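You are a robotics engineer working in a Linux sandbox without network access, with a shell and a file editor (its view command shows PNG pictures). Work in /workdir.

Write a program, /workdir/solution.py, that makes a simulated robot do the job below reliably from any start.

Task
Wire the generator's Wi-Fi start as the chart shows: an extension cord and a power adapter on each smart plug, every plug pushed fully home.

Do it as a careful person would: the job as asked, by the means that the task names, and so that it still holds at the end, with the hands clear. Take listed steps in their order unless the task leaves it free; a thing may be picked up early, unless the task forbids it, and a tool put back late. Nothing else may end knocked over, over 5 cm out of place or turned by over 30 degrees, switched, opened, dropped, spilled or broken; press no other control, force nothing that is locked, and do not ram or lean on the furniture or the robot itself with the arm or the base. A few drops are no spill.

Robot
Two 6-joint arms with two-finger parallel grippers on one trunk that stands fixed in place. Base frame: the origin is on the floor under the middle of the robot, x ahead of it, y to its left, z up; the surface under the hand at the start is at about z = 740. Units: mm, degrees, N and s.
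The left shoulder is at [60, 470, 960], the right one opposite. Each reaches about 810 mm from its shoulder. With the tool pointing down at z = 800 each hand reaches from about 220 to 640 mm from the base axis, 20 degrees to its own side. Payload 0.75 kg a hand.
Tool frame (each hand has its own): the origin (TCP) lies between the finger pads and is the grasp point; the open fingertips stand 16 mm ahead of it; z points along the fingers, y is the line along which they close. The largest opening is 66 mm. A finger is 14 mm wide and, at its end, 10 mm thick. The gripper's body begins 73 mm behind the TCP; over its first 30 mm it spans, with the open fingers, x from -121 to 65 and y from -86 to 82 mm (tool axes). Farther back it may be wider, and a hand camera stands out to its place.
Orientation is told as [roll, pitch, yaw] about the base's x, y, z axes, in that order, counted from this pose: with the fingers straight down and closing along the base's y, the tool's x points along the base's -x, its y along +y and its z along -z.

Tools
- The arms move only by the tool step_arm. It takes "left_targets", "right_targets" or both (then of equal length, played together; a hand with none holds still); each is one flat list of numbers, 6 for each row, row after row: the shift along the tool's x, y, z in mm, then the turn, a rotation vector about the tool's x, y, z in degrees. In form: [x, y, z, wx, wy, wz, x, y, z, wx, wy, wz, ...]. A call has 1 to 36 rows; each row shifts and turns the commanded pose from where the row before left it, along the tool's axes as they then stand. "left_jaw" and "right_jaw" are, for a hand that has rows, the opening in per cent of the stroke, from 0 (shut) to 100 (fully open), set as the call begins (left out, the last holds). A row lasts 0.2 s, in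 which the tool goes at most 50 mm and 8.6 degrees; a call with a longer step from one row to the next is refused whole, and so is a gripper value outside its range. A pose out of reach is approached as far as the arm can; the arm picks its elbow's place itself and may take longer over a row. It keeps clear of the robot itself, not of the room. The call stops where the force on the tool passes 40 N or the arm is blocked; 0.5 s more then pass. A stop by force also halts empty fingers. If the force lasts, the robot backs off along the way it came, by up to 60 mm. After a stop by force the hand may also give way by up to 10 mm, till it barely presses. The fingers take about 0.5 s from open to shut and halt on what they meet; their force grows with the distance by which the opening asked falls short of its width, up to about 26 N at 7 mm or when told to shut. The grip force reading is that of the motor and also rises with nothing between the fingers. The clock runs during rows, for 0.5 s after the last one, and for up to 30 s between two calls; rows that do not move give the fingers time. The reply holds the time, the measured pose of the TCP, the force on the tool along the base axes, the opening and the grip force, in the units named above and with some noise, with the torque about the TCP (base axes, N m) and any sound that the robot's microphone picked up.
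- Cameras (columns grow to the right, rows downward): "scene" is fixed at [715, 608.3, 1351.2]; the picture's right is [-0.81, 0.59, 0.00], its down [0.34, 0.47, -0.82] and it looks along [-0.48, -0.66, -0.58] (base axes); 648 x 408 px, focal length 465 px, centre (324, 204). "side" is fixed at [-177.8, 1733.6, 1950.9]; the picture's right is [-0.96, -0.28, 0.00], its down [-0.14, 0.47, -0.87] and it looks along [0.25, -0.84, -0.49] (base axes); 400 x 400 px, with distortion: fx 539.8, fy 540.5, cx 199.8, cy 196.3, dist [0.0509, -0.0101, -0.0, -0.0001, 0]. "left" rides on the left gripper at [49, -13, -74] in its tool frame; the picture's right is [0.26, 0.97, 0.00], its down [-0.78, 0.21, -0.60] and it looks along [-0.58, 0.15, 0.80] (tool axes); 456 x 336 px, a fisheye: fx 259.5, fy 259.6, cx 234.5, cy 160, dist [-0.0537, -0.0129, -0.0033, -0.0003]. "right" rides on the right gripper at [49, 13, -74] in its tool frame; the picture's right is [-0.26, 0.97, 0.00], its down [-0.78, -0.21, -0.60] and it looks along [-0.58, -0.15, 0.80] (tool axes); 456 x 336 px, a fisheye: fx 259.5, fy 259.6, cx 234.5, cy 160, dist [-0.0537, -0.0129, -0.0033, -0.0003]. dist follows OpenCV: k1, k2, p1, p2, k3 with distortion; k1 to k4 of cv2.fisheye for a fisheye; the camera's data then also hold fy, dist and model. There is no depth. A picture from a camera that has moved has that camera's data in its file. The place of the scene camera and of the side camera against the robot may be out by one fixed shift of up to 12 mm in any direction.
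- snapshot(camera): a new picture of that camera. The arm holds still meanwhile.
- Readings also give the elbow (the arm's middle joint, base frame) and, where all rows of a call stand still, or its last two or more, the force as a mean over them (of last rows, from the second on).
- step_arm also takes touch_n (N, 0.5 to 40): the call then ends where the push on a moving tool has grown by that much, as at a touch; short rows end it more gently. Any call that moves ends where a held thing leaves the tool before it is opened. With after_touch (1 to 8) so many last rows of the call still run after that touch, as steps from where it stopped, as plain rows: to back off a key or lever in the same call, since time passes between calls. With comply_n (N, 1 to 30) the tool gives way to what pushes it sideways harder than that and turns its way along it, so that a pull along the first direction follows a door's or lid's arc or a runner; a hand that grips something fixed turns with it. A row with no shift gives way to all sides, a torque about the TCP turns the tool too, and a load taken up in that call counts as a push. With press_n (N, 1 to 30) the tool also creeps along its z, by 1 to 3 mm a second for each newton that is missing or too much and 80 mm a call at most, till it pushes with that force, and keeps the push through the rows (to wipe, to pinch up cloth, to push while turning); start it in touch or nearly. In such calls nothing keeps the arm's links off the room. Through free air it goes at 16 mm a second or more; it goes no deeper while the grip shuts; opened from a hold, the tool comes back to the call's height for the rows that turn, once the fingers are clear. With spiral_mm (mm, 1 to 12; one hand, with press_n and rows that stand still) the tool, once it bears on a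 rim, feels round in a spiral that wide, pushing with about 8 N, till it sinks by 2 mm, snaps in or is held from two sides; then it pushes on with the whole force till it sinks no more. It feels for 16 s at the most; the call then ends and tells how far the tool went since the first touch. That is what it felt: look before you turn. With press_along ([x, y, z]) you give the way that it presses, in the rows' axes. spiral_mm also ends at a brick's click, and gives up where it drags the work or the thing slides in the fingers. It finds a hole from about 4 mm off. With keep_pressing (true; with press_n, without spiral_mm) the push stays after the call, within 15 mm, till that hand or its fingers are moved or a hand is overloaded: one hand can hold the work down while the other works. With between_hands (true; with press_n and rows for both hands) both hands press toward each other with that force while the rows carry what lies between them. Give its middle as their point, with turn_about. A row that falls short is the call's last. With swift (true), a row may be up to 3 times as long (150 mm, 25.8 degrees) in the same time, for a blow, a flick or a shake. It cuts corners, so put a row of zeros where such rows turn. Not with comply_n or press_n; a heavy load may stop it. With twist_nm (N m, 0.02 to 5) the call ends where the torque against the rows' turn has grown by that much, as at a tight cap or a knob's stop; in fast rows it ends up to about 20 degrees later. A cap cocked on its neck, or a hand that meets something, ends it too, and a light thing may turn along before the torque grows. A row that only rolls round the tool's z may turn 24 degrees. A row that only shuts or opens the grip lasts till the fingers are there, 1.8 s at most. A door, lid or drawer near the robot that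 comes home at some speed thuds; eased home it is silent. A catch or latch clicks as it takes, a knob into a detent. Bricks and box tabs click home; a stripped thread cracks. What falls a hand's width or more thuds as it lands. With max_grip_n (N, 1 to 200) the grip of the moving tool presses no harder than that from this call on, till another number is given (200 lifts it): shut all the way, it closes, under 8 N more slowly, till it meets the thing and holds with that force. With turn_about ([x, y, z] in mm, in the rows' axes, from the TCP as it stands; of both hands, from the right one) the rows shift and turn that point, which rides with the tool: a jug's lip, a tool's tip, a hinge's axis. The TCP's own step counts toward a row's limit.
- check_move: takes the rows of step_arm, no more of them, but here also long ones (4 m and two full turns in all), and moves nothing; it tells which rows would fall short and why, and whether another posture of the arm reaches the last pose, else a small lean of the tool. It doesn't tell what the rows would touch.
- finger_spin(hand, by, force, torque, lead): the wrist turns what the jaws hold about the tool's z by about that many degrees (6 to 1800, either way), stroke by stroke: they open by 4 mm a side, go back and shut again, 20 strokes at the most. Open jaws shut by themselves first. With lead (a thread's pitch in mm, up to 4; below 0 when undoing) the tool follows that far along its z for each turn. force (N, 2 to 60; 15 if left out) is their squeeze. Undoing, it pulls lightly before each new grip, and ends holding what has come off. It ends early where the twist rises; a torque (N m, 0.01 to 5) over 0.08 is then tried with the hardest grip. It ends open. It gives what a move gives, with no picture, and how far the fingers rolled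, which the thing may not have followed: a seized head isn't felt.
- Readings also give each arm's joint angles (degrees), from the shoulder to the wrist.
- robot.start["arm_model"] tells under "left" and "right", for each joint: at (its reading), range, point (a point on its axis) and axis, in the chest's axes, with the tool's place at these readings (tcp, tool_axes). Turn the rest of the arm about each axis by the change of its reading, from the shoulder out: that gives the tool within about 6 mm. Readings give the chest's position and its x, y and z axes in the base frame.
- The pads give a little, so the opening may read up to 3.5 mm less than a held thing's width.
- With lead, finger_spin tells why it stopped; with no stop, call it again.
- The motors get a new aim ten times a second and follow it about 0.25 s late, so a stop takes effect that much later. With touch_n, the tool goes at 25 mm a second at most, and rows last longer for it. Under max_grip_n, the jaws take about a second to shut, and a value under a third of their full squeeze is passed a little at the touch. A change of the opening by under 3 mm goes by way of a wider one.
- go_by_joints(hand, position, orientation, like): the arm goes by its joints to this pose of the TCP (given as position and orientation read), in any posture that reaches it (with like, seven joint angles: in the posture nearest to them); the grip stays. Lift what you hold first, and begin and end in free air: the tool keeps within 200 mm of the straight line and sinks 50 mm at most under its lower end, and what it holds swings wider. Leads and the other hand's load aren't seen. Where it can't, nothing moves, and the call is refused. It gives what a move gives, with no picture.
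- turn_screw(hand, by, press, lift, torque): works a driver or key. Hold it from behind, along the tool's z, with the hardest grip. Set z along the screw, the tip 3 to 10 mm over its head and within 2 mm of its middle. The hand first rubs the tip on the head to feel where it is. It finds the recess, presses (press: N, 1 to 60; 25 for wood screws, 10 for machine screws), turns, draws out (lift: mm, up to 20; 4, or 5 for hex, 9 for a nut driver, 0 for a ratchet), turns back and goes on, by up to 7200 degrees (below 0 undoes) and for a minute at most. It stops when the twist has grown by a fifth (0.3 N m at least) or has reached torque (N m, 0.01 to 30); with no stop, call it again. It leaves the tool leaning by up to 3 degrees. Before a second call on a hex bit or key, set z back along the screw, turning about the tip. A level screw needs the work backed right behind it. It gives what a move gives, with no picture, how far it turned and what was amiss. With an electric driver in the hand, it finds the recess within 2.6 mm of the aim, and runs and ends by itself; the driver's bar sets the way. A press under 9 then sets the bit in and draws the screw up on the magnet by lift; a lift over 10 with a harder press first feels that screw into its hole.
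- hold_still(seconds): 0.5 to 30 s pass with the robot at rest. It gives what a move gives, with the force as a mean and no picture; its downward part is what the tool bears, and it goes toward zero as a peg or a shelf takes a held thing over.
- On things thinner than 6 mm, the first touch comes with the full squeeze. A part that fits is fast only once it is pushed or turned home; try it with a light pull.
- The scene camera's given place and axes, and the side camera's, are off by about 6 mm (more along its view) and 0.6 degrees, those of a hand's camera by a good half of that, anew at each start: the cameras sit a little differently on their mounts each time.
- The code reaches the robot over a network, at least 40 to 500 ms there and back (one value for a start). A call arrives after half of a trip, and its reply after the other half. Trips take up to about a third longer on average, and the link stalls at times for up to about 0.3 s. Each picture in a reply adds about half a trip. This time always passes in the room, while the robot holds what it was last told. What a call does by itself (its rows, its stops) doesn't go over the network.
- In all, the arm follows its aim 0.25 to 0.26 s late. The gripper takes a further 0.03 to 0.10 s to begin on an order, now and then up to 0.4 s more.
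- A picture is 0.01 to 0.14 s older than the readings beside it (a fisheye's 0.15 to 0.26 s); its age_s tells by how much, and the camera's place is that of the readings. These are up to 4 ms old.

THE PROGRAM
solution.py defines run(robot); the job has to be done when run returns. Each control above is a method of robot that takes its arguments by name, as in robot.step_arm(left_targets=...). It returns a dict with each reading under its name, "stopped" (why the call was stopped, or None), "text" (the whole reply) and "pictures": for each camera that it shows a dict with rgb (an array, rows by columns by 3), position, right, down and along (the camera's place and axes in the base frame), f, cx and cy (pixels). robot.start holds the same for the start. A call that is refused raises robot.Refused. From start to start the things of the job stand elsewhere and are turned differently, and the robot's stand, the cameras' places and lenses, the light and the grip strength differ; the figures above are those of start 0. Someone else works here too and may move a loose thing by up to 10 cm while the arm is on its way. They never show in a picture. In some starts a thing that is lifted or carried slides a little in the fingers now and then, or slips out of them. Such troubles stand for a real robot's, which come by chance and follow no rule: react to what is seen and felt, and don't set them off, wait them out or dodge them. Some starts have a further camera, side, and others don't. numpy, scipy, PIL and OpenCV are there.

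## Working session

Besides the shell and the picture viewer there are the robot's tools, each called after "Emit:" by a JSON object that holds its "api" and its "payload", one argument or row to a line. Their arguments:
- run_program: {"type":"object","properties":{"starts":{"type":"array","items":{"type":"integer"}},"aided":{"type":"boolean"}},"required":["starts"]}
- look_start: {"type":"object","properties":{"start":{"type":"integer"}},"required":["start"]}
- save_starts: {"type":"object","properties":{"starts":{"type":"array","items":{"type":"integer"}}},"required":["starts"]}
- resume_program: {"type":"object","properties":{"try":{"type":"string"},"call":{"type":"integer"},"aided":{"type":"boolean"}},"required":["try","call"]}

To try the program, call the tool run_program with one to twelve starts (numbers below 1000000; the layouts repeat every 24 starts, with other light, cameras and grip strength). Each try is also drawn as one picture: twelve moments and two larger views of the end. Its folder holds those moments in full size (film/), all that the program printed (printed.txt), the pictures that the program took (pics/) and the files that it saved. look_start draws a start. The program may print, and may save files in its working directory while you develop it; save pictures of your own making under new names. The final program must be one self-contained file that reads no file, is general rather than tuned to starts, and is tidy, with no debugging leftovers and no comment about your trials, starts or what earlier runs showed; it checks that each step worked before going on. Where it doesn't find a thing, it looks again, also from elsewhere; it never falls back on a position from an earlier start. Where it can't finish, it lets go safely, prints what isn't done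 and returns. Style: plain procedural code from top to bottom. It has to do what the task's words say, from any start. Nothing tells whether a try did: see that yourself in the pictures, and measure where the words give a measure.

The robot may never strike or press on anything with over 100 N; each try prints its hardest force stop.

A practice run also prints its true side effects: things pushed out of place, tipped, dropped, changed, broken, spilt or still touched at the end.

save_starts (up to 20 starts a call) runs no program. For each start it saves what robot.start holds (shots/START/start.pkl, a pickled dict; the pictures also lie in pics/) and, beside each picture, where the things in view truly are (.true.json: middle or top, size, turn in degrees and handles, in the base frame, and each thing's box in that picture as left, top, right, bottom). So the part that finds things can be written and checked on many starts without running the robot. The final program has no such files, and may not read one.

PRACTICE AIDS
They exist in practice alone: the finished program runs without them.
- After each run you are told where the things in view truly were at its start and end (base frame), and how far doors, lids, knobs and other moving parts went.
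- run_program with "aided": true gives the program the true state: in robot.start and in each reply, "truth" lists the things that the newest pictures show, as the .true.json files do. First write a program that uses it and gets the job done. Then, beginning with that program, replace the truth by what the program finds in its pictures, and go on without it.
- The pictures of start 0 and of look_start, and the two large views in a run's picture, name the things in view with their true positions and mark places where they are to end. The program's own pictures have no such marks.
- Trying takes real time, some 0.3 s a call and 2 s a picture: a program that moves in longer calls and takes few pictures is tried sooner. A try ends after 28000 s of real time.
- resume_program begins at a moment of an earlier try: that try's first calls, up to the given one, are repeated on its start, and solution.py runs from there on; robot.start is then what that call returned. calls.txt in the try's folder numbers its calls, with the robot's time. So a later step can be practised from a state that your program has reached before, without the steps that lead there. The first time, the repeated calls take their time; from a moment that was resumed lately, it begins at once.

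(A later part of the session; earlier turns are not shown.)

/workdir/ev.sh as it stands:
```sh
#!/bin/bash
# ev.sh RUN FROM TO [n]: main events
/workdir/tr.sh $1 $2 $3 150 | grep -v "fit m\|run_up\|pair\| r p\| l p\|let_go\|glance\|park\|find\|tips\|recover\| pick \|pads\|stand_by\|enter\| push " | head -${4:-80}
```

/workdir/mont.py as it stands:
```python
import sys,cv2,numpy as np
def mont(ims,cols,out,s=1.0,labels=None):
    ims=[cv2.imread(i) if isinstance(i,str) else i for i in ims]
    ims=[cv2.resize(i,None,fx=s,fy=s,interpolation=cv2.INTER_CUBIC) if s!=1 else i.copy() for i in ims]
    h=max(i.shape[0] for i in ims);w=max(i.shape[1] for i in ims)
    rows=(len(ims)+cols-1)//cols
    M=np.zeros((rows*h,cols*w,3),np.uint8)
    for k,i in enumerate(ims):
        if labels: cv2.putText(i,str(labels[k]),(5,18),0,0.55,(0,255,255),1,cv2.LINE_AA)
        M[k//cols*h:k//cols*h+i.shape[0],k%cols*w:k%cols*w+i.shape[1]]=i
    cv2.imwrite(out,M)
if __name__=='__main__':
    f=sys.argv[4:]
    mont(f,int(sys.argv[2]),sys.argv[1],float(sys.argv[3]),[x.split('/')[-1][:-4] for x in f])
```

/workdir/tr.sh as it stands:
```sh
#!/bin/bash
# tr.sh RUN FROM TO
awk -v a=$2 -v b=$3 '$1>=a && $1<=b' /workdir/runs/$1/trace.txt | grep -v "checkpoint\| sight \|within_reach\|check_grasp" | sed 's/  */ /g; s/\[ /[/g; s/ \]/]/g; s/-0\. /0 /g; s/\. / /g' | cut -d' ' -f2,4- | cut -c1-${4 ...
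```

View /workdir/v/a.png

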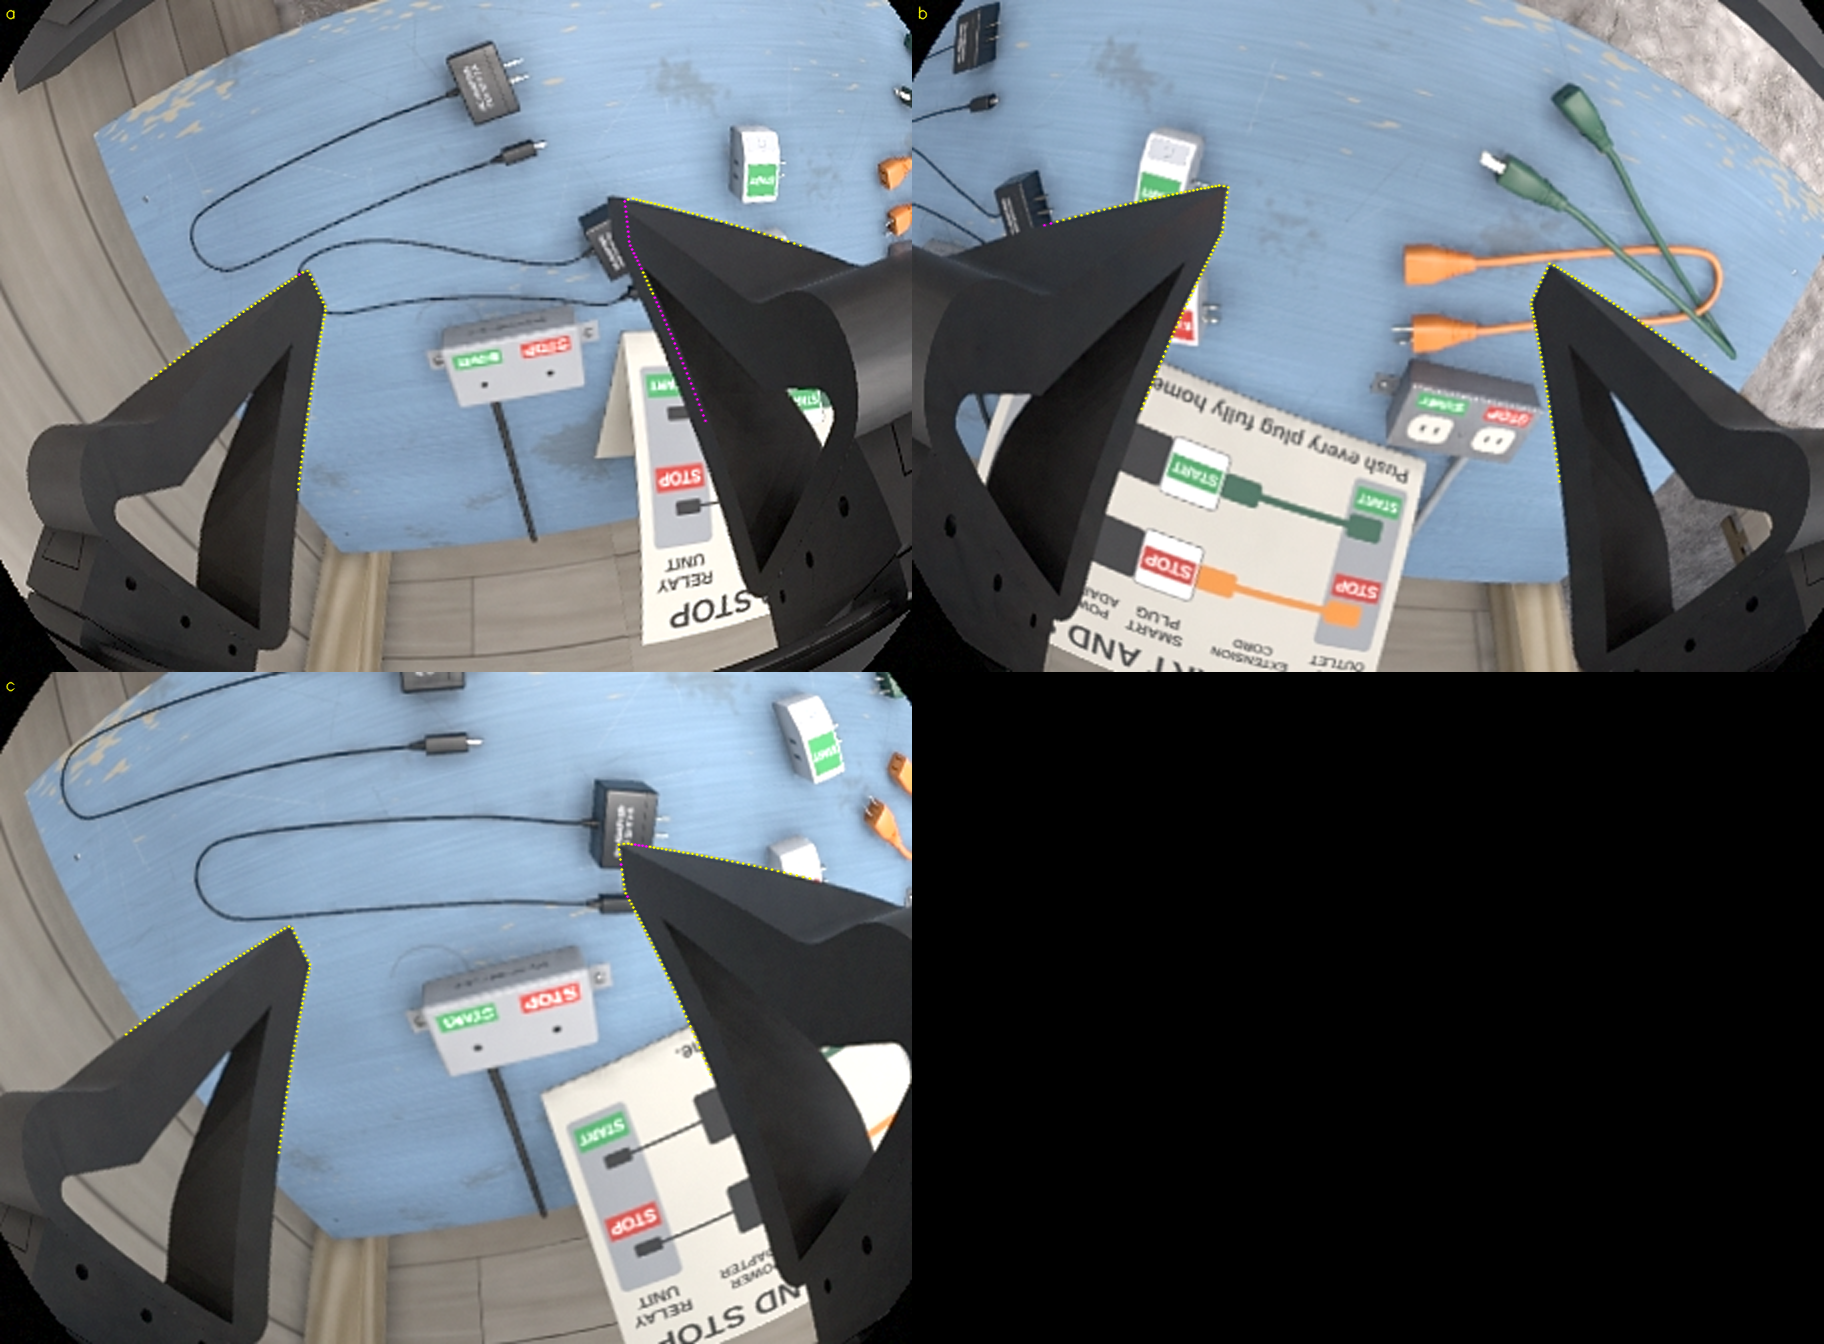

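```bash
cd /workdir && awk '$1>=316 && $1<=390' runs/038_start106/trace.txt | sed 's/  */ /g; s/\[ /[/g' | cut -d' ' -f2,4- | cut -c1-170 | grep -v "fit m\|check_grasp\|run_up"
```

```text
317 before shutting: miss (base) [0.4 -0.9 1.4] F [-1.6 0.2 2.3]
319 opening 20.0
320 pads [-15. 1.5 -0.3] lean 32
320 checkpoint
320 meeting green socket [0. 0. 0.]/180
320 meet [320. 175. 796.]/-137 [296. 98. 798.]/40
323 insert right green socket [0. 0. 0.]/180
324 pads [-16. 2.6 3.4] lean 35
325 pads [-15.6 2.1 -0.5] lean 31
328 pair [0.67, 0.01, 0.64, 0.6] dX [-2.8 -1.6 -0.5 -0.2 0. -0.2] slip [0. -0. -0.2 -0.2 0.2 -0. ] [0.2 0.2 0. 0.1 0.2 1.2]
328 pair [0.67, 0.07, 0.65, 0.1] dX [1.4 0.6 0.8 0. -0.1 -0.1] slip [0. -0. -0.2 -0.2 0.3 -0. ] [0.2 0.1 0.1 -0.3 0.2 1.1]
328 pair [0.67, 0.01, 0.65, 0.6] dX [-2.7 -1.6 -0.6 -0.3 -0. -0.2] slip [0. -0. -0.2 -0.2 0.2 -0. ] [0.2 0.1 0. 0.1 0.3 1.3]
328 tips [-14.6 -2.6 -5.3] ang [-0.6 0.8 -0.3]
328 enter right green socket [0. 0. 0.]/180 [9. 0. 18.]/-0
331 pair [0.68, 0.03, 0.65, 0.56] dX [-0.1 -0.1 -0.6 0.3 -0.4 0. ] slip [0. -0. -0. 0. 0.1 -0. ] [0.1 0.1 0. -0.6 0.1 0.7]
331 tips [-6.7 -4.8 -3.9] ang [-0.1 1.1 -0.3]
334 pair [0.69, 0.01, 0.64, 0.58] dX [-0.3 -0.1 -0.5 0.1 -0.6 0.3] slip [0. -0. 0. -0.1 -0. 0. ] [0. 0. -0. -0.2 0.1 0.3]
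334 tips [-3.3 -0.3 -1.7] ang [0.2 0.9 0.3]
337 pair [0.7, 0.0, 0.61, 0.58] dX [-0. -0.4 -0. 0.1 -0.5 0.3] slip [0. -0. 0.1 -0.1 -0.1 -0. ] [0. 0.1 -0. -0. 0. 0.3]
337 tips [-2.9 0.2 -1.6] ang [0.2 0.6 0.6]
340 pair [0.7, 0.0, 0.59, 0.62] dX [0.1 -0.4 -0.3 -0.2 -0.6 0.1] slip [-0. 0. -0.1 0. 0. 0. ] [0.1 0. -0. 0.2 0.1 0.2]
340 tips [-1.4 -0.3 -0.8] ang [0. 0.4 0. ]
343 pair [0.72, 0.0, 0.62, 0.66] dX [-0. -0.6 -0.3 -0.1 -0.6 0.2] slip [-0. -0. 0. -0.1 0. -0. ] [-0. 0. -0. -0.3 0.1 0.2]
343 tips [2.4 0.7 -0.4] ang [-0. 1.2 0.1]
343 push right green socket [0. 0. 0.]/180 [8. -2. 19.]/3 30
344 l p[317.2 176. 796.2] F[4.7 7.9 -4.5] o20.0 r p[308.6 124.7 797.3] F[-4. -10.4 2.4] o60.9
345 l p[317. 176.3 796.2] F[7.4 14. -2.4] o20.0 r p[308.6 124.9 797. ] F[-9. -20.6 3.6] o60.9
346 l p[316.9 176.8 796.1] F[8.6 17.1 -3.9] o20.0 r p[308.7 125.6 796.7] F[-9.7 -21.1 2.5] o60.9
347 l p[317.1 177. 796.1] F[10. 21.8 -3.2] o20.0 r p[308.8 125.9 796.7] F[-10.8 -26.4 2.5] o60.9
348 l p[317.2 177.6 795.4] F[10.4 25.8 -4.4] o20.0 r p[308.8 126.4 796.1] F[-14.7 -31.9 2.8] o60.9
351 pair [0.73, 0.01, 0.75, 0.71] dX [-1.3 3.3 -1.1 0.1 -0.5 -0.2] slip [-0. 0. 0. -0. 0. -0.] [-0.3 0.3 -0.1 0.7 -0.5 -1.3]
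351 tips [0.9 -2.7 -2. ] ang [-0.7 1.4 0.5]
351 push right green socket [0. 0. 0.]/180 [9. -3. 16.]/3 42
352 l p[315.2 179.5 793.6] F[4.1 9. -2.6] o20.0 r p[306.5 128.5 794.5] F[-3.3 -7.2 0. ] o60.9
353 l p[315.3 180. 793.2] F[6.8 15. -2.2] o20.0 r p[306.7 129.1 794.1] F[-10.3 -21.7 0.7] o60.9
354 l p[315.8 180.4 793. ] F[7.4 17.9 -1.9] o20.0 r p[306.9 129.3 793.8] F[-8.8 -20. 0. ] o60.9
355 l p[315.9 180.7 793. ] F[11.1 20.8 -2.5] o20.0 r p[307. 129.7 793.3] F[-9.8 -22. 0.1] o60.9
356 l p[316.1 180.9 793.1] F[13.2 24.9 -3.2] o20.0 r p[307.1 130. 793.4] F[-11.9 -26.8 0.9] o60.9
357 l p[315.4 181. 792.8] F[11.3 27.1 -2.2] o20.0 r p[306.6 130.5 793.5] F[-15.1 -31.2 -0.1] o60.9
360 pair [0.72, 0.86, 0.77, 0.73] dX [-2.1 5.7 -1.9 -1. 0.6 -0.4] slip [0. 0. -0.1 0.1 0.1 0. ] [-0.2 0.3 -0.1 1. -0.2 -0.6]
360 tips [-0.8 -7.5 -3.5] ang [-1.6 0.2 0.4]
360 push right green socket [0. 0. 0.]/180 [10. -4. 10.]/3 48
361 l p[312.5 180.7 792.5] F[2.2 4.4 0.8] o20.0 r p[303.4 129.9 793.9] F[-4.4 -8.1 -2.8] o60.9
362 l p[312.4 180.6 792.3] F[4.1 11.9 0.7] o20.0 r p[303.4 129.9 793.9] F[-3.2 -10.1 -3.8] o60.9
363 l p[312.3 180.6 792.1] F[5.7 16.9 0.8] o20.0 r p[303.4 130. 793.6] F[-6.2 -17.1 -2.6] o60.9
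364 l p[311.9 181. 792.2] F[7.6 20.4 0.4] o20.0 r p[303. 130.3 793.5] F[-8.1 -20.5 -2. ] o60.9
365 l p[312.3 181.2 792.3] F[10.1 20.8 -1.4] o20.0 r p[303.4 130.4 793.6] F[-9.6 -21.1 -1.6] o60.9
366 l p[312. 181.6 792. ] F[11.7 25.2 -1.4] o20.0 r p[303.5 130.8 793.3] F[-11.8 -26.7 0.5] o60.9
367 l p[311.8 181.9 791.8] F[13.4 29.3 -1.2] o20.0 r p[303.2 131.2 793. ] F[-12. -27.6 -2.7] o60.9
368 l p[312.1 182.5 791.8] F[13.7 30.9 -2.4] o20.0 r p[303. 131.9 793.2] F[-15.5 -35.5 0.3] o60.9
371 pair [0.73, 0.84, 0.8, 0.68] dX [-0.7 0.3 -0.1 -0.4 0.2 -0.1] slip [-0. 0. -0.1 0. 0.1 0. ] [-0. 0.1 -0.1 0. 0.1 -0.1]
371 tips [-0.9 -7.5 -2.3] ang [-0.7 -0.1 -0.7]
371 push right green socket [0. 0. 0.]/180 [9. -5. 9.]/2 48
372 l p[308.6 183.2 790.4] F[2.2 7.6 -0.6] o20.0 r p[300.1 132.2 792. ] F[-5.2 -12.1 -0.3] o60.9
373 l p[310. 183.5 790.5] F[6. 13.6 -1.2] o20.0 r p[301.8 132.7 792.5] F[-3.3 -12.4 -3.4] o60.9
374 l p[309.5 183.2 790.5] F[6.6 16.2 -0.2] o20.0 r p[301.3 132.5 792.5] F[-9.2 -19.8 -0.9] o60.9
375 l p[309.4 183.4 790.2] F[8. 20. -1.] o20.0 r p[300.9 132.6 791.9] F[-9.9 -21.6 -1. ] o60.9
376 l p[310. 183.4 790.5] F[9. 23.5 -0.5] o20.0 r p[301.8 132.7 791.8] F[-7.3 -20.7 -1.1] o60.9
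377 l p[309.9 183.4 790.4] F[10.6 26.9 -1. ] o20.0 r p[301.7 132.7 791.7] F[-13.1 -28.4 -0.7] o60.9
378 l p[310.1 183.5 790.5] F[13.8 27.7 -1. ] o20.0 r p[301.9 132.8 791.7] F[-13.5 -30.8 -0.3] o60.9
381 pair [0.73, 0.9, 0.8, 0.67] dX [0.4 0.1 0.2 -0. 0.2 0.2] slip [-0. 0. 0. -0. 0. 0.] [0. 0. -0. 0.1 0.1 0.1]
381 tips [-0.9 -8. 0.3] ang [-1. 0.5 -0.2]
381 checkpoint
381 let_go left
383 glance left green plug [370.2 198.1 753.3]
385 park left
386 lay_down right
386 put_down right [313. 76. 756.]/109
389 let_go right
```

```bash
cd /workdir && python3 show.py 038_start106 '[320,324,325,331,332,333,334,335,336,337,338,339,384,385]' 1.3 '(60,0,400,260)'
```

```text
(no output)
```

View /workdir/v/a.png

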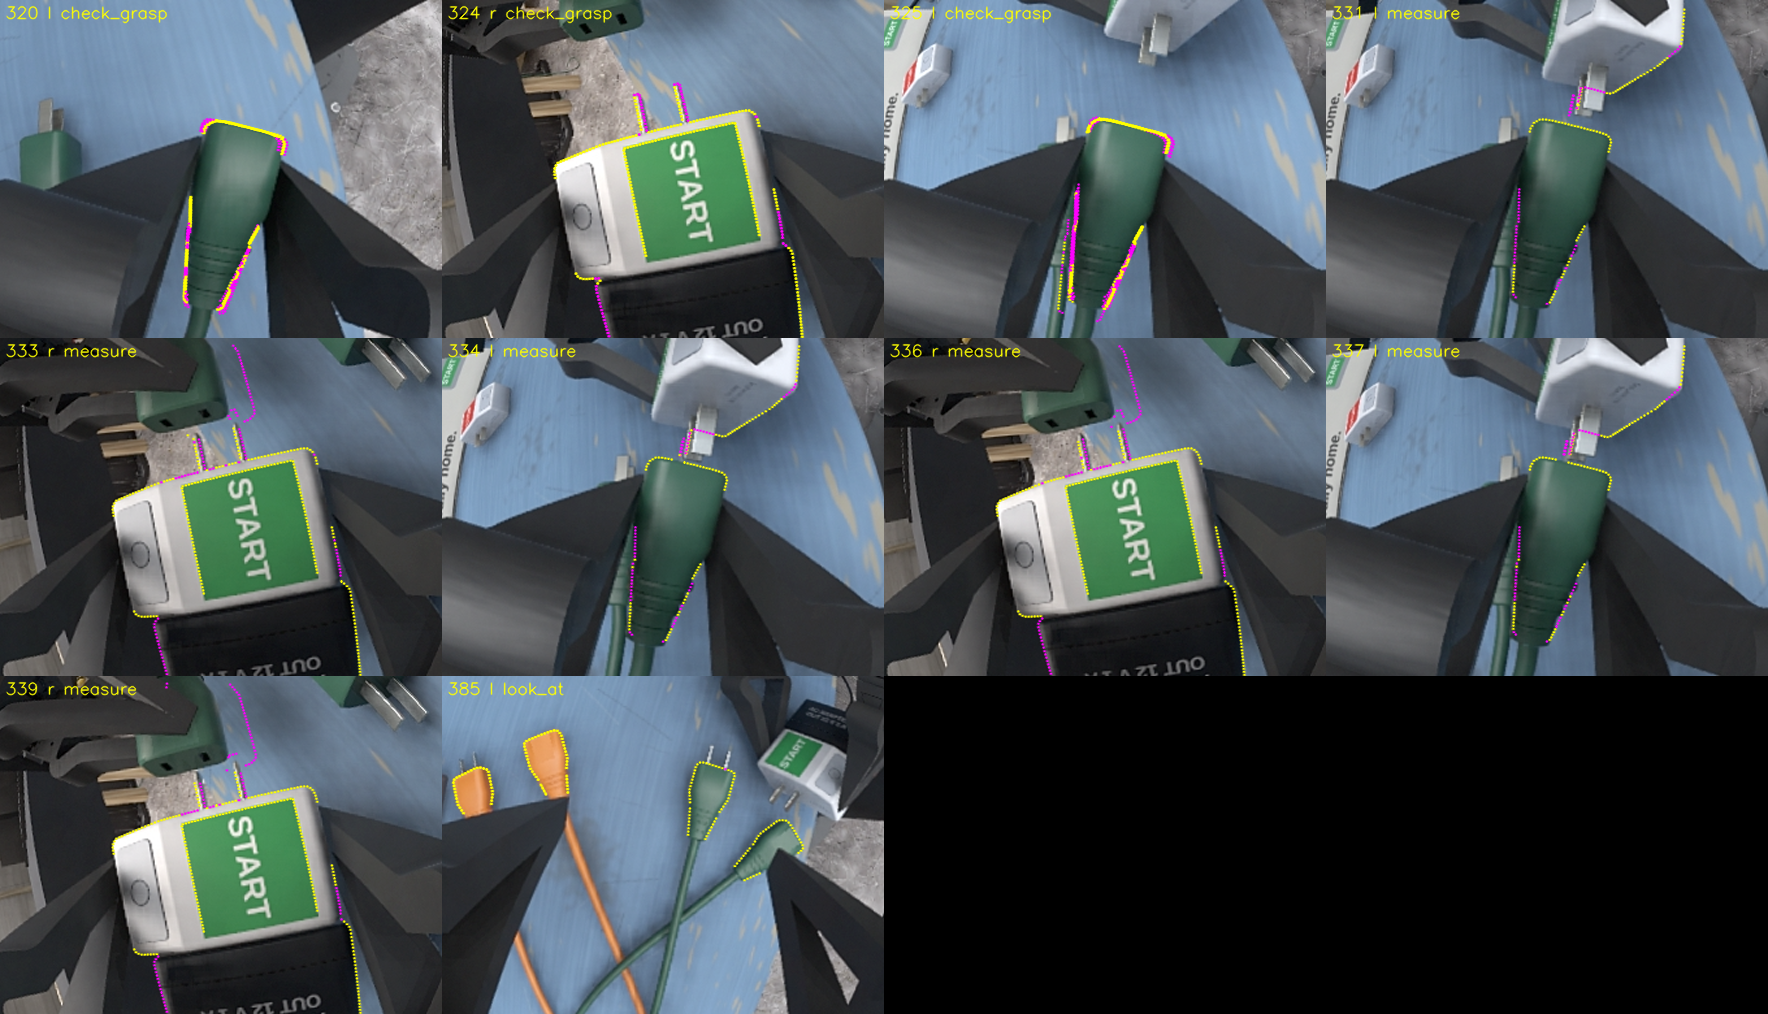

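```bash
cd /workdir && ./ev.sh 038_start116 370 900 120
```

```text
373 plug_into_box orange plug outlet STOP
374 uncover left orange plug
376 rearrange left orange plug 0
376 fetch orange plug  0 left
376 take left orange plug G((-14, 0) f0 s0 t12) False
383 before shutting: miss (base) [-1.2 -0.2 -0.2] F [-8.2 4.5 4.1]
385 opening 25.6
385 put_down left [460 255 750.]/-117
392 take left orange plug G((-14, 0) f0 s4 t35) True
396 TROUBLE the orange plug is not where it was
400 plug_into_box orange plug outlet STOP
400 uncover left orange plug
402 take left orange plug G((-14, 0) f0 s4 t35) True
404 TROUBLE the orange plug is not where it was
408 plug_into_box orange plug outlet STOP
408 uncover left orange plug
410 take left orange plug G((-14, 0) f0 s4 t35) True
412 TROUBLE the orange plug is not where it was
416 plug_into_box orange plug outlet STOP
416 uncover left orange plug
418 take left orange plug G((-14, 0) f0 s4 t43) True
422 TROUBLE the orange plug is not where it was
426 plug_into_box orange plug outlet STOP
426 uncover left orange plug
428 take left orange plug G((-14, 0) f0 s4 t35) True
430 TROUBLE the orange plug is not where it was
434 plug_into_box orange plug outlet STOP
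434 uncover left orange plug
436 take left orange plug G((-14, 0) f0 s4 t35) True
438 TROUBLE the orange plug is not where it was
442 plug_into_box orange plug outlet STOP
442 uncover left orange plug
444 rearrange left orange plug 0
444 fetch orange plug  0 left
444 take left orange plug G((-40, 0) f0 s0 t12) False
446 TROUBLE the orange plug is not where it was
450 plug_into_box orange plug outlet STOP
450 uncover left orange plug
452 rearrange left orange plug 0
452 make_way orange plug 0
452 fetch red smart plug  0
454 take left red smart plug G((-18.5, 5.1) f0 s0 t0) False
461 before shutting: miss (base) [-0.1 0.5 -0.3] F [-3.8 2.6 1.3]
463 opening 60.8
463 put_down left [501 167 756.]/70
470 take left orange plug G((-14, 0) f0 s0 t35) True
475 before shutting: miss (base) [-3.5 -0.2 -1.3] F [-4.2 0.9 0.9]
476 TROUBLE something is in the way at the orange plug
480 plug_into_box orange plug outlet STOP
480 uncover left orange plug
482 take left orange plug G((-14, 0) f0 s4 t43) True
489 before shutting: miss (base) [-0.5 -0.7 0.6] F [-2.1 0.8 1.6]
491 opening 26.3
493 insert left outlet [0 31 0.]/180
519 TEXT ['heard: snap']
522 plug_into_box green plug outlet START
522 uncover left green plug
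528 take left green plug G((-14, 0) f0 s0 t39) True
535 before shutting: miss (base) [0.8 -2.1 0.6] F [-1.6 1.1 2.4]
537 opening 25.5
539 insert left outlet [0 -31 0.]/180
629 lay_down left
629 put_down left [446 281 750.]/-95
635 TEXT ['heard: thud']
635 plug_into_box green plug outlet START
635 uncover left green plug
643 rearrange left green plug 0
643 fetch green plug  0 left
643 make_way green plug 0
643 fetch red smart plug  0
643 fetch green plug  8 left
643 make_way green plug 8
643 fetch red smart plug  8
645 take left red smart plug G((-18.5, 5.1) f0 s0 t0) False
652 before shutting: miss (base) [-1.5 0.1 1.5] F [-2.3 2 1.3]
654 opening 61.2
654 put_down left [491 102 756.]/122
656 TEXT ['stopped in row 17 (left hand): the force on the tool passed its limit at 40 N (the readings are from after the stop); the commanded pose is
656 TROUBLE stopped in row 17 (left hand): the force on the tool passed its limit at 40 N (the readings are from after the stop); the commanded pose i
659 lay_down left
659 put_down left [519 128 756.]/136
665 plug_into_box green plug outlet START
665 uncover left green plug
671 rearrange left green plug 0
671 fetch green plug  0 left
671 take left green plug G((-40, 0) f0 s0 t0) False
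673 TROUBLE the green plug is not where it was
675 plug_into_box green plug outlet START
675 uncover left green plug
681 fetch red smart plug  8 left
681 take left red smart plug G((-18.5, 5.1) f0 s0 t12) False
683 TROUBLE the red smart plug is not where it was
687 rearrange left green plug 0
687 fetch green plug  0 left
687 make_way green plug 0
687 fetch green plug  8 left
687 make_way green plug 8
687 fetch red smart plug  8
689 take left red smart plug G((-18.5, 5.1) f180 s0 t0) False
700 before shutting: miss (base) [-0.4 -0.9 -0.3] F [0 -1.8 2.6]
702 opening 60.9
702 put_down left [477 164 756.]/78
709 rearrange left green plug 0
709 fetch green plug  0 left
709 make_way green plug 0
709 fetch green plug  8 left
709 hand_over left green plug
709 fetch green plug  8
709 make_way green plug 8
709 fetch red smart plug  8
711 take left red smart plug G((-18.5, 5.1) f180 s0 t0) False
718 before shutting: miss (base) [2.5 -1.7 4.2] F [-3.4 0.9 1.8]
720 opening 63.8
720 put_down left [460 101 756.]/62
728 rearrange left green plug 0
728 fetch green plug  0 left
728 make_way green plug 0
728 fetch green plug  8 left
728 take left green plug G((-14, 0) f0 s-12 t12) False
739 before shutting: miss (base) [-1.8 0.4 0.9] F [-3.6 3.4 4.1]
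```

View /workdir/runs/038_start116/film.png

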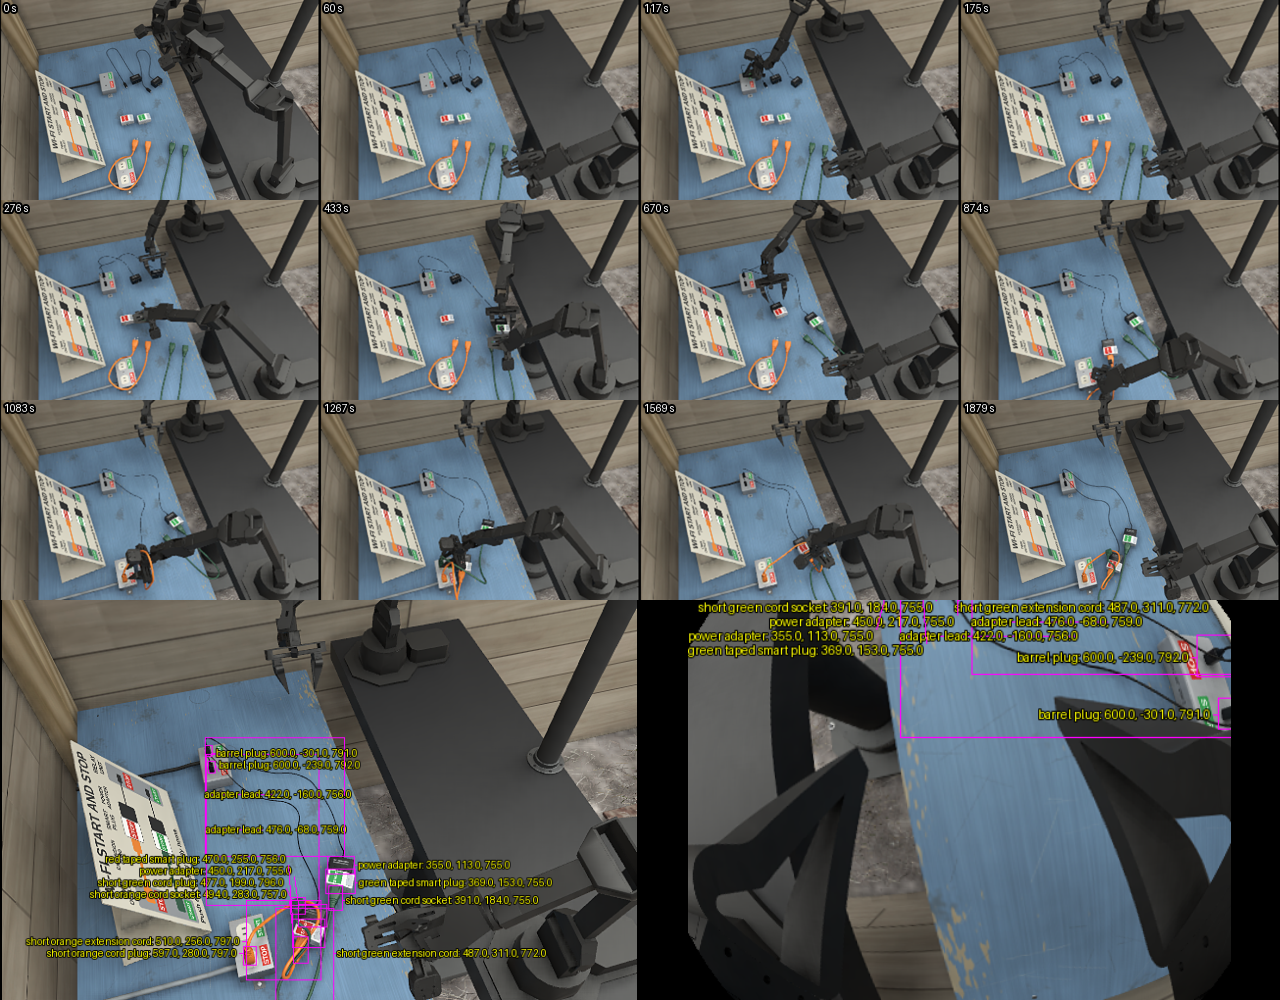

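```bash
cd /workdir && python3 show.py 038_start116 '[376,378,380,392,394,396,402,404,470,472,474,482,484,486,492,494]' 1.0; ./tr.sh 038_start116 390 412
```

```text
390 find left orange plug
390 glance left orange plug [467.1 264 756.2] 0 200
392 take left orange plug G((-14, 0) f0 s4 t35) True
394 fit m0.58 sh1.00 d [-0.8 1.2 3.4 8.4 2.5 0.7]
395 run_up miss [1.9 -1.1 -1.1 0.1 0.4 0.3]
396 fit m0.50 sh1.00 d [-0.1 0.3 2.8 1.9 0.1 -1.]
396 TROUBLE the orange plug is not where it was
396 recover
397 park right
397 let_go left
399 park left
400 plug_into_box orange plug outlet STOP
400 park right
400 uncover left orange plug
400 pick left orange plug
400 find left orange plug
400 glance left orange plug [472.7 265 756.4] 0 200
402 take left orange plug G((-14, 0) f0 s4 t35) True
404 fit m0.52 sh1.00 d [-1.5 2.7 4.8 5.4 3.5 1.]
404 TROUBLE the orange plug is not where it was
404 recover
405 park right
405 let_go left
407 park left
408 plug_into_box orange plug outlet STOP
408 park right
408 uncover left orange plug
408 pick left orange plug
408 find left orange plug
408 glance left orange plug [471.3 264.8 752.] 0 200
410 take left orange plug G((-14, 0) f0 s4 t35) True
412 fit m0.49 sh1.00 d [-1.2 2.3 3.3 3.9 2.8 1.1]
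412 TROUBLE the orange plug is not where it was
412 recover
```

View /workdir/v/a.png

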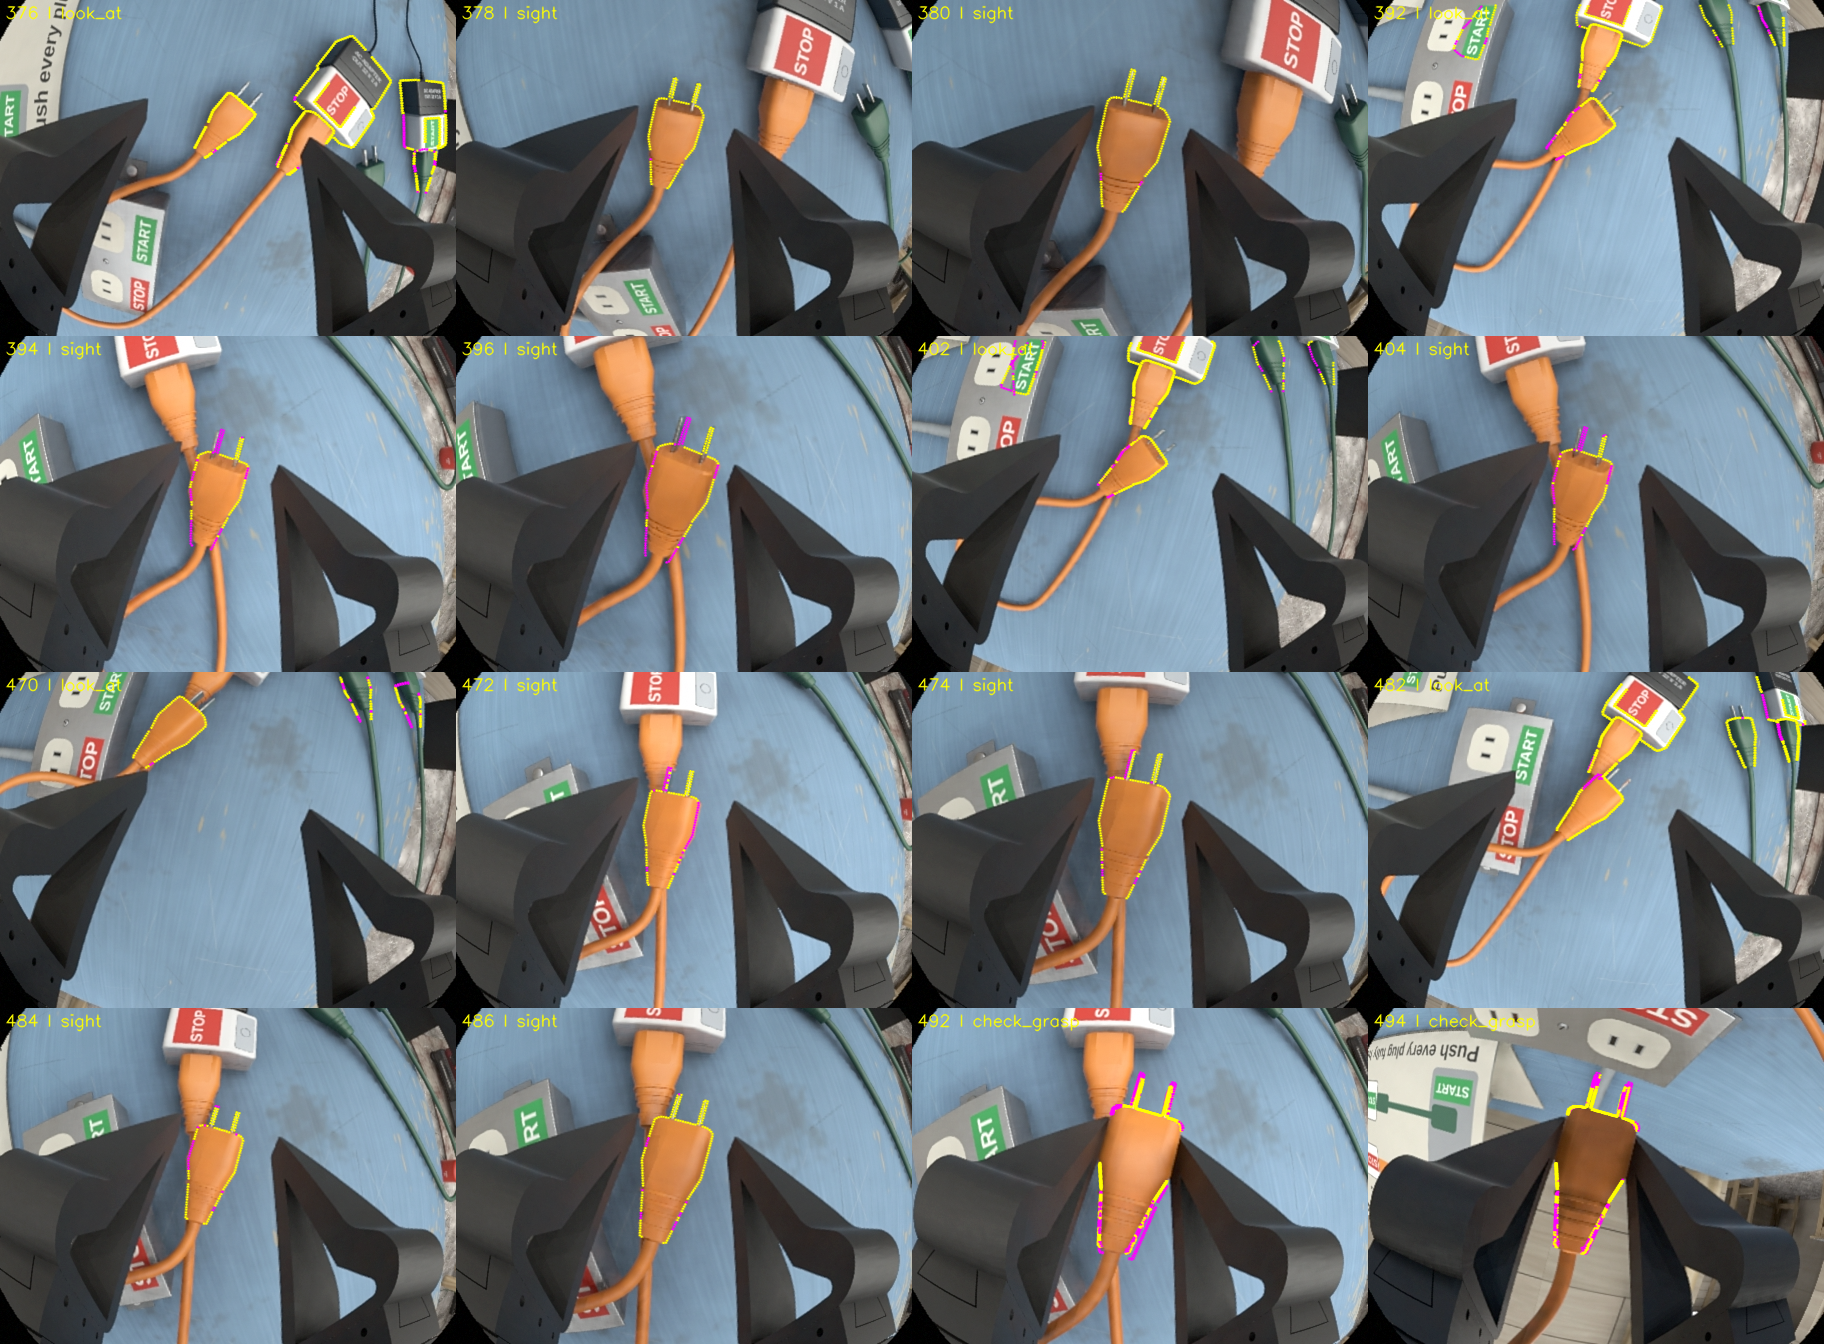

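```bash
cd /workdir && ./tr.sh 038_start116 536 630 | grep "tips\|pads\|TROUBLE" | cut -c1-70 | paste - - | head -40; python3 show.py 038_start116 '[524,526,528,538,540,542,544,546,548,550,552,554,556,558,560,562,600,602,604,606,637,639,641,643]' 1.0
```

```text
538 pads [-12.9 -0.1 0.7] lean 39	540 pads [-13 -0.1 0.8] lean 39
542 tips [-1.2 3 4.6] ang [1.5 -1.1 0.3]	544 tips [-0.2 3.6 4.] ang [0.9 -0.6 -0.1]
546 tips [-0.8 0.5 1.4] ang [0 -0.1 0.]	548 tips [0.5 0.6 -0.3] ang [0.1 0.2 -0.1]
551 tips [0.3 -0.4 1.8] ang [0 -0.3 0.2]	553 tips [0.7 0.4 0.6] ang [0.1 0.1 0.4]
555 tips [0.7 0.6 0.3] ang [0.1 0.3 0.4]	558 tips [-1.7 -0.7 1.2] ang [0.2 0 0.1]
560 tips [0.7 0.1 0.4] ang [0.3 0.3 0.3]	562 tips [0.6 0.2 0.1] ang [0.3 0.4 0.3]
565 tips [-0.2 -0.6 2.6] ang [-0.1 -0.1 0.1]	567 tips [0.7 0.2 1.5] ang [-0.1 0 0.1]
569 tips [0.7 0.4 1.] ang [-0.1 0.1 0.3]	572 tips [-0.7 -1 0.4] ang [-0.1 -0.2 -0.]
574 tips [0.4 -0.1 -1.4] ang [0.1 0.1 0.1]	577 tips [0.1 -0.1 2.4] ang [-0.1 0.1 -0.]
579 tips [0.6 0.1 1.] ang [-0.1 0.1 -0.]	581 tips [0.6 0.4 0.2] ang [0.1 0.4 0.1]
584 tips [-0.1 -2.3 2.] ang [-0.1 -0.1 0.2]	586 tips [-1.2 -1.7 1.2] ang [-0.1 -0.3 -0.2]
588 tips [0.1 -0.7 -1.4] ang [0.3 0.4 0.1]	591 tips [-1 -0.9 3.] ang [0.2 0 0.1]
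593 tips [0.7 0.1 2.4] ang [0 0.1 0.4]	595 tips [0.8 0.3 2.2] ang [0.1 0.2 0.4]
598 tips [-1.8 -2.3 -0.2] ang [0.1 -0.3 0.]	600 tips [-0.3 -0.6 -1.1] ang [0 0 0.2]
602 tips [0.3 -0.1 -2.1] ang [0.1 0.3 0.2]	605 tips [-3.2 0 -0.4] ang [0 0.4 0.1]
607 tips [-1 -0.7 0.5] ang [-0.2 0 0.1]	609 tips [0.5 0 -0.8] ang [0.1 0.2 0.]
612 tips [-1.9 -1.7 -0.5] ang [0.1 0 -0.1]	614 tips [0.1 -1.1 -1.9] ang [0 0.3 -0.]
617 tips [-2.4 -1 3.3] ang [0 0.2 0.2]	619 tips [0.8 0.2 2.5] ang [0 0.4 0.4]
621 tips [0.8 0.3 2.3] ang [0.1 0.4 0.4]	624 tips [-1.7 -0.9 -2.4] ang [0 0.2 0.1]
626 tips [0.2 -0.4 -3.2] ang [0.1 0.4 0.2]	627 TROUBLE the green plug does not enter the outlet
```

View /workdir/v/a.png

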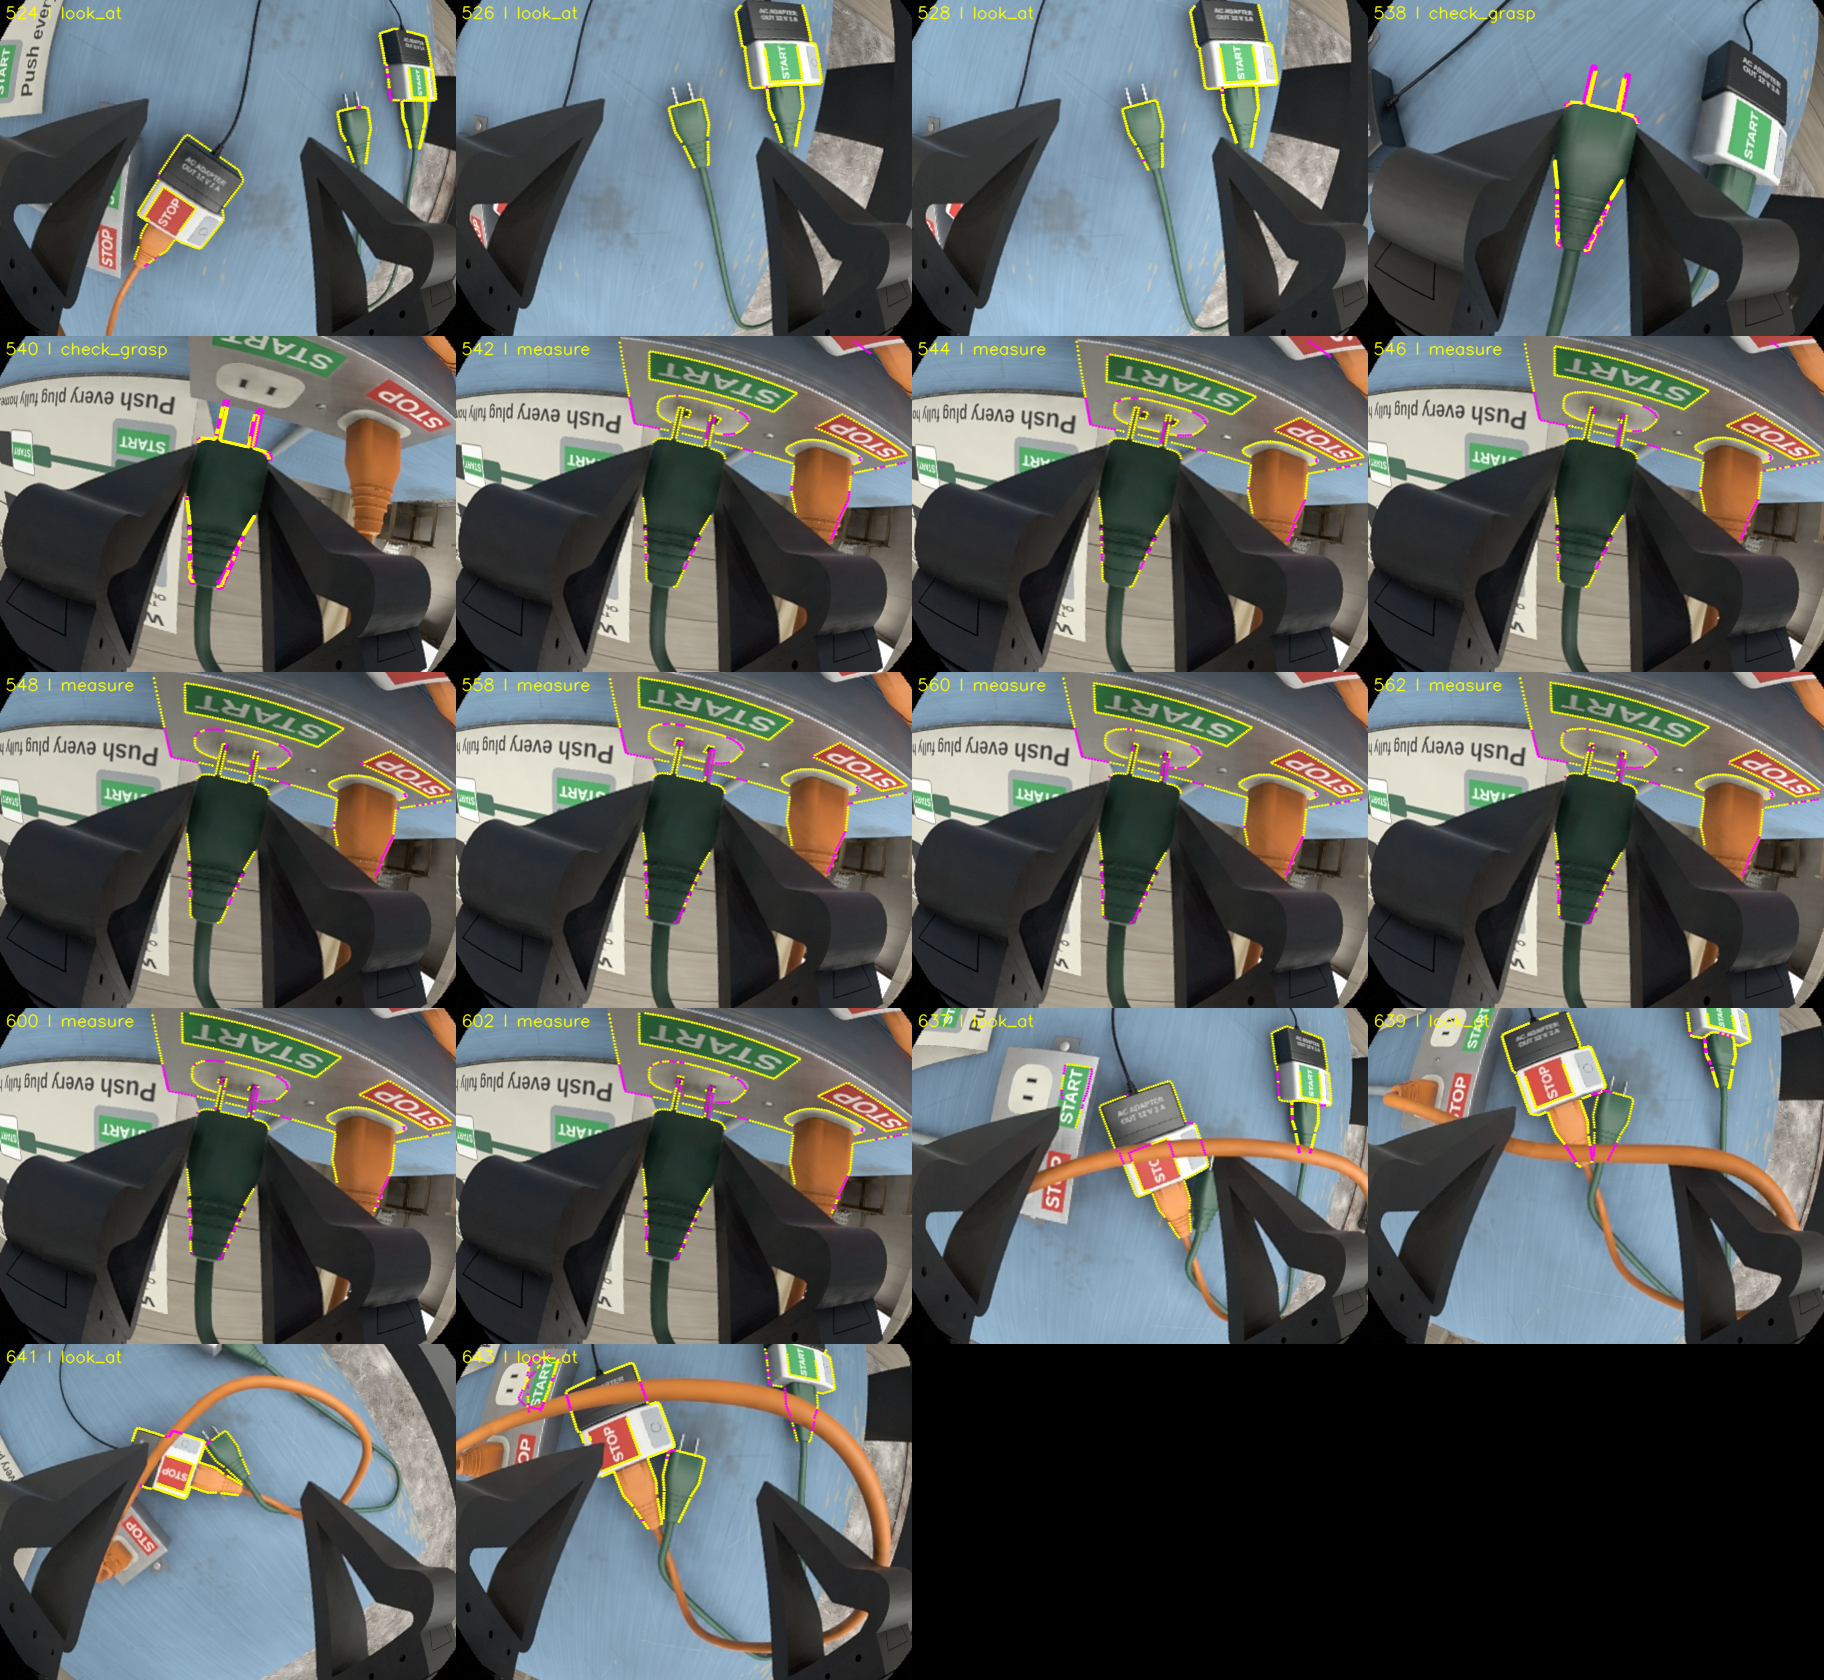

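```bash
cd /workdir && python3 show.py 038_start116 '[540,542,544,548,553,555,558,562,574,588,595,602,614,626,496,498,500,502,504,506]' 3.6 '(180,50,305,135)' nodots; ./tr.sh 038_start116 492 510 | grep "tips\|pads"
```

```text
492 pads [-14.9 0 2.9] lean 42
494 pads [-14.8 0 3.4] lean 42
496 tips [-10.9 1.8 3.4] ang [0.6 -0.7 1.6]
498 tips [-3.1 2 4.] ang [0.2 -0.9 1.3]
500 tips [-1.9 0.9 2.3] ang [0.3 0.1 0.2]
502 tips [-2.1 1.2 1.2] ang [0 0.1 0.2]
504 tips [-3.1 0.1 0.3] ang [-0.1 0 0.1]
506 tips [3.6 0.1 -0.8] ang [-0.1 0.2 0.2]
```

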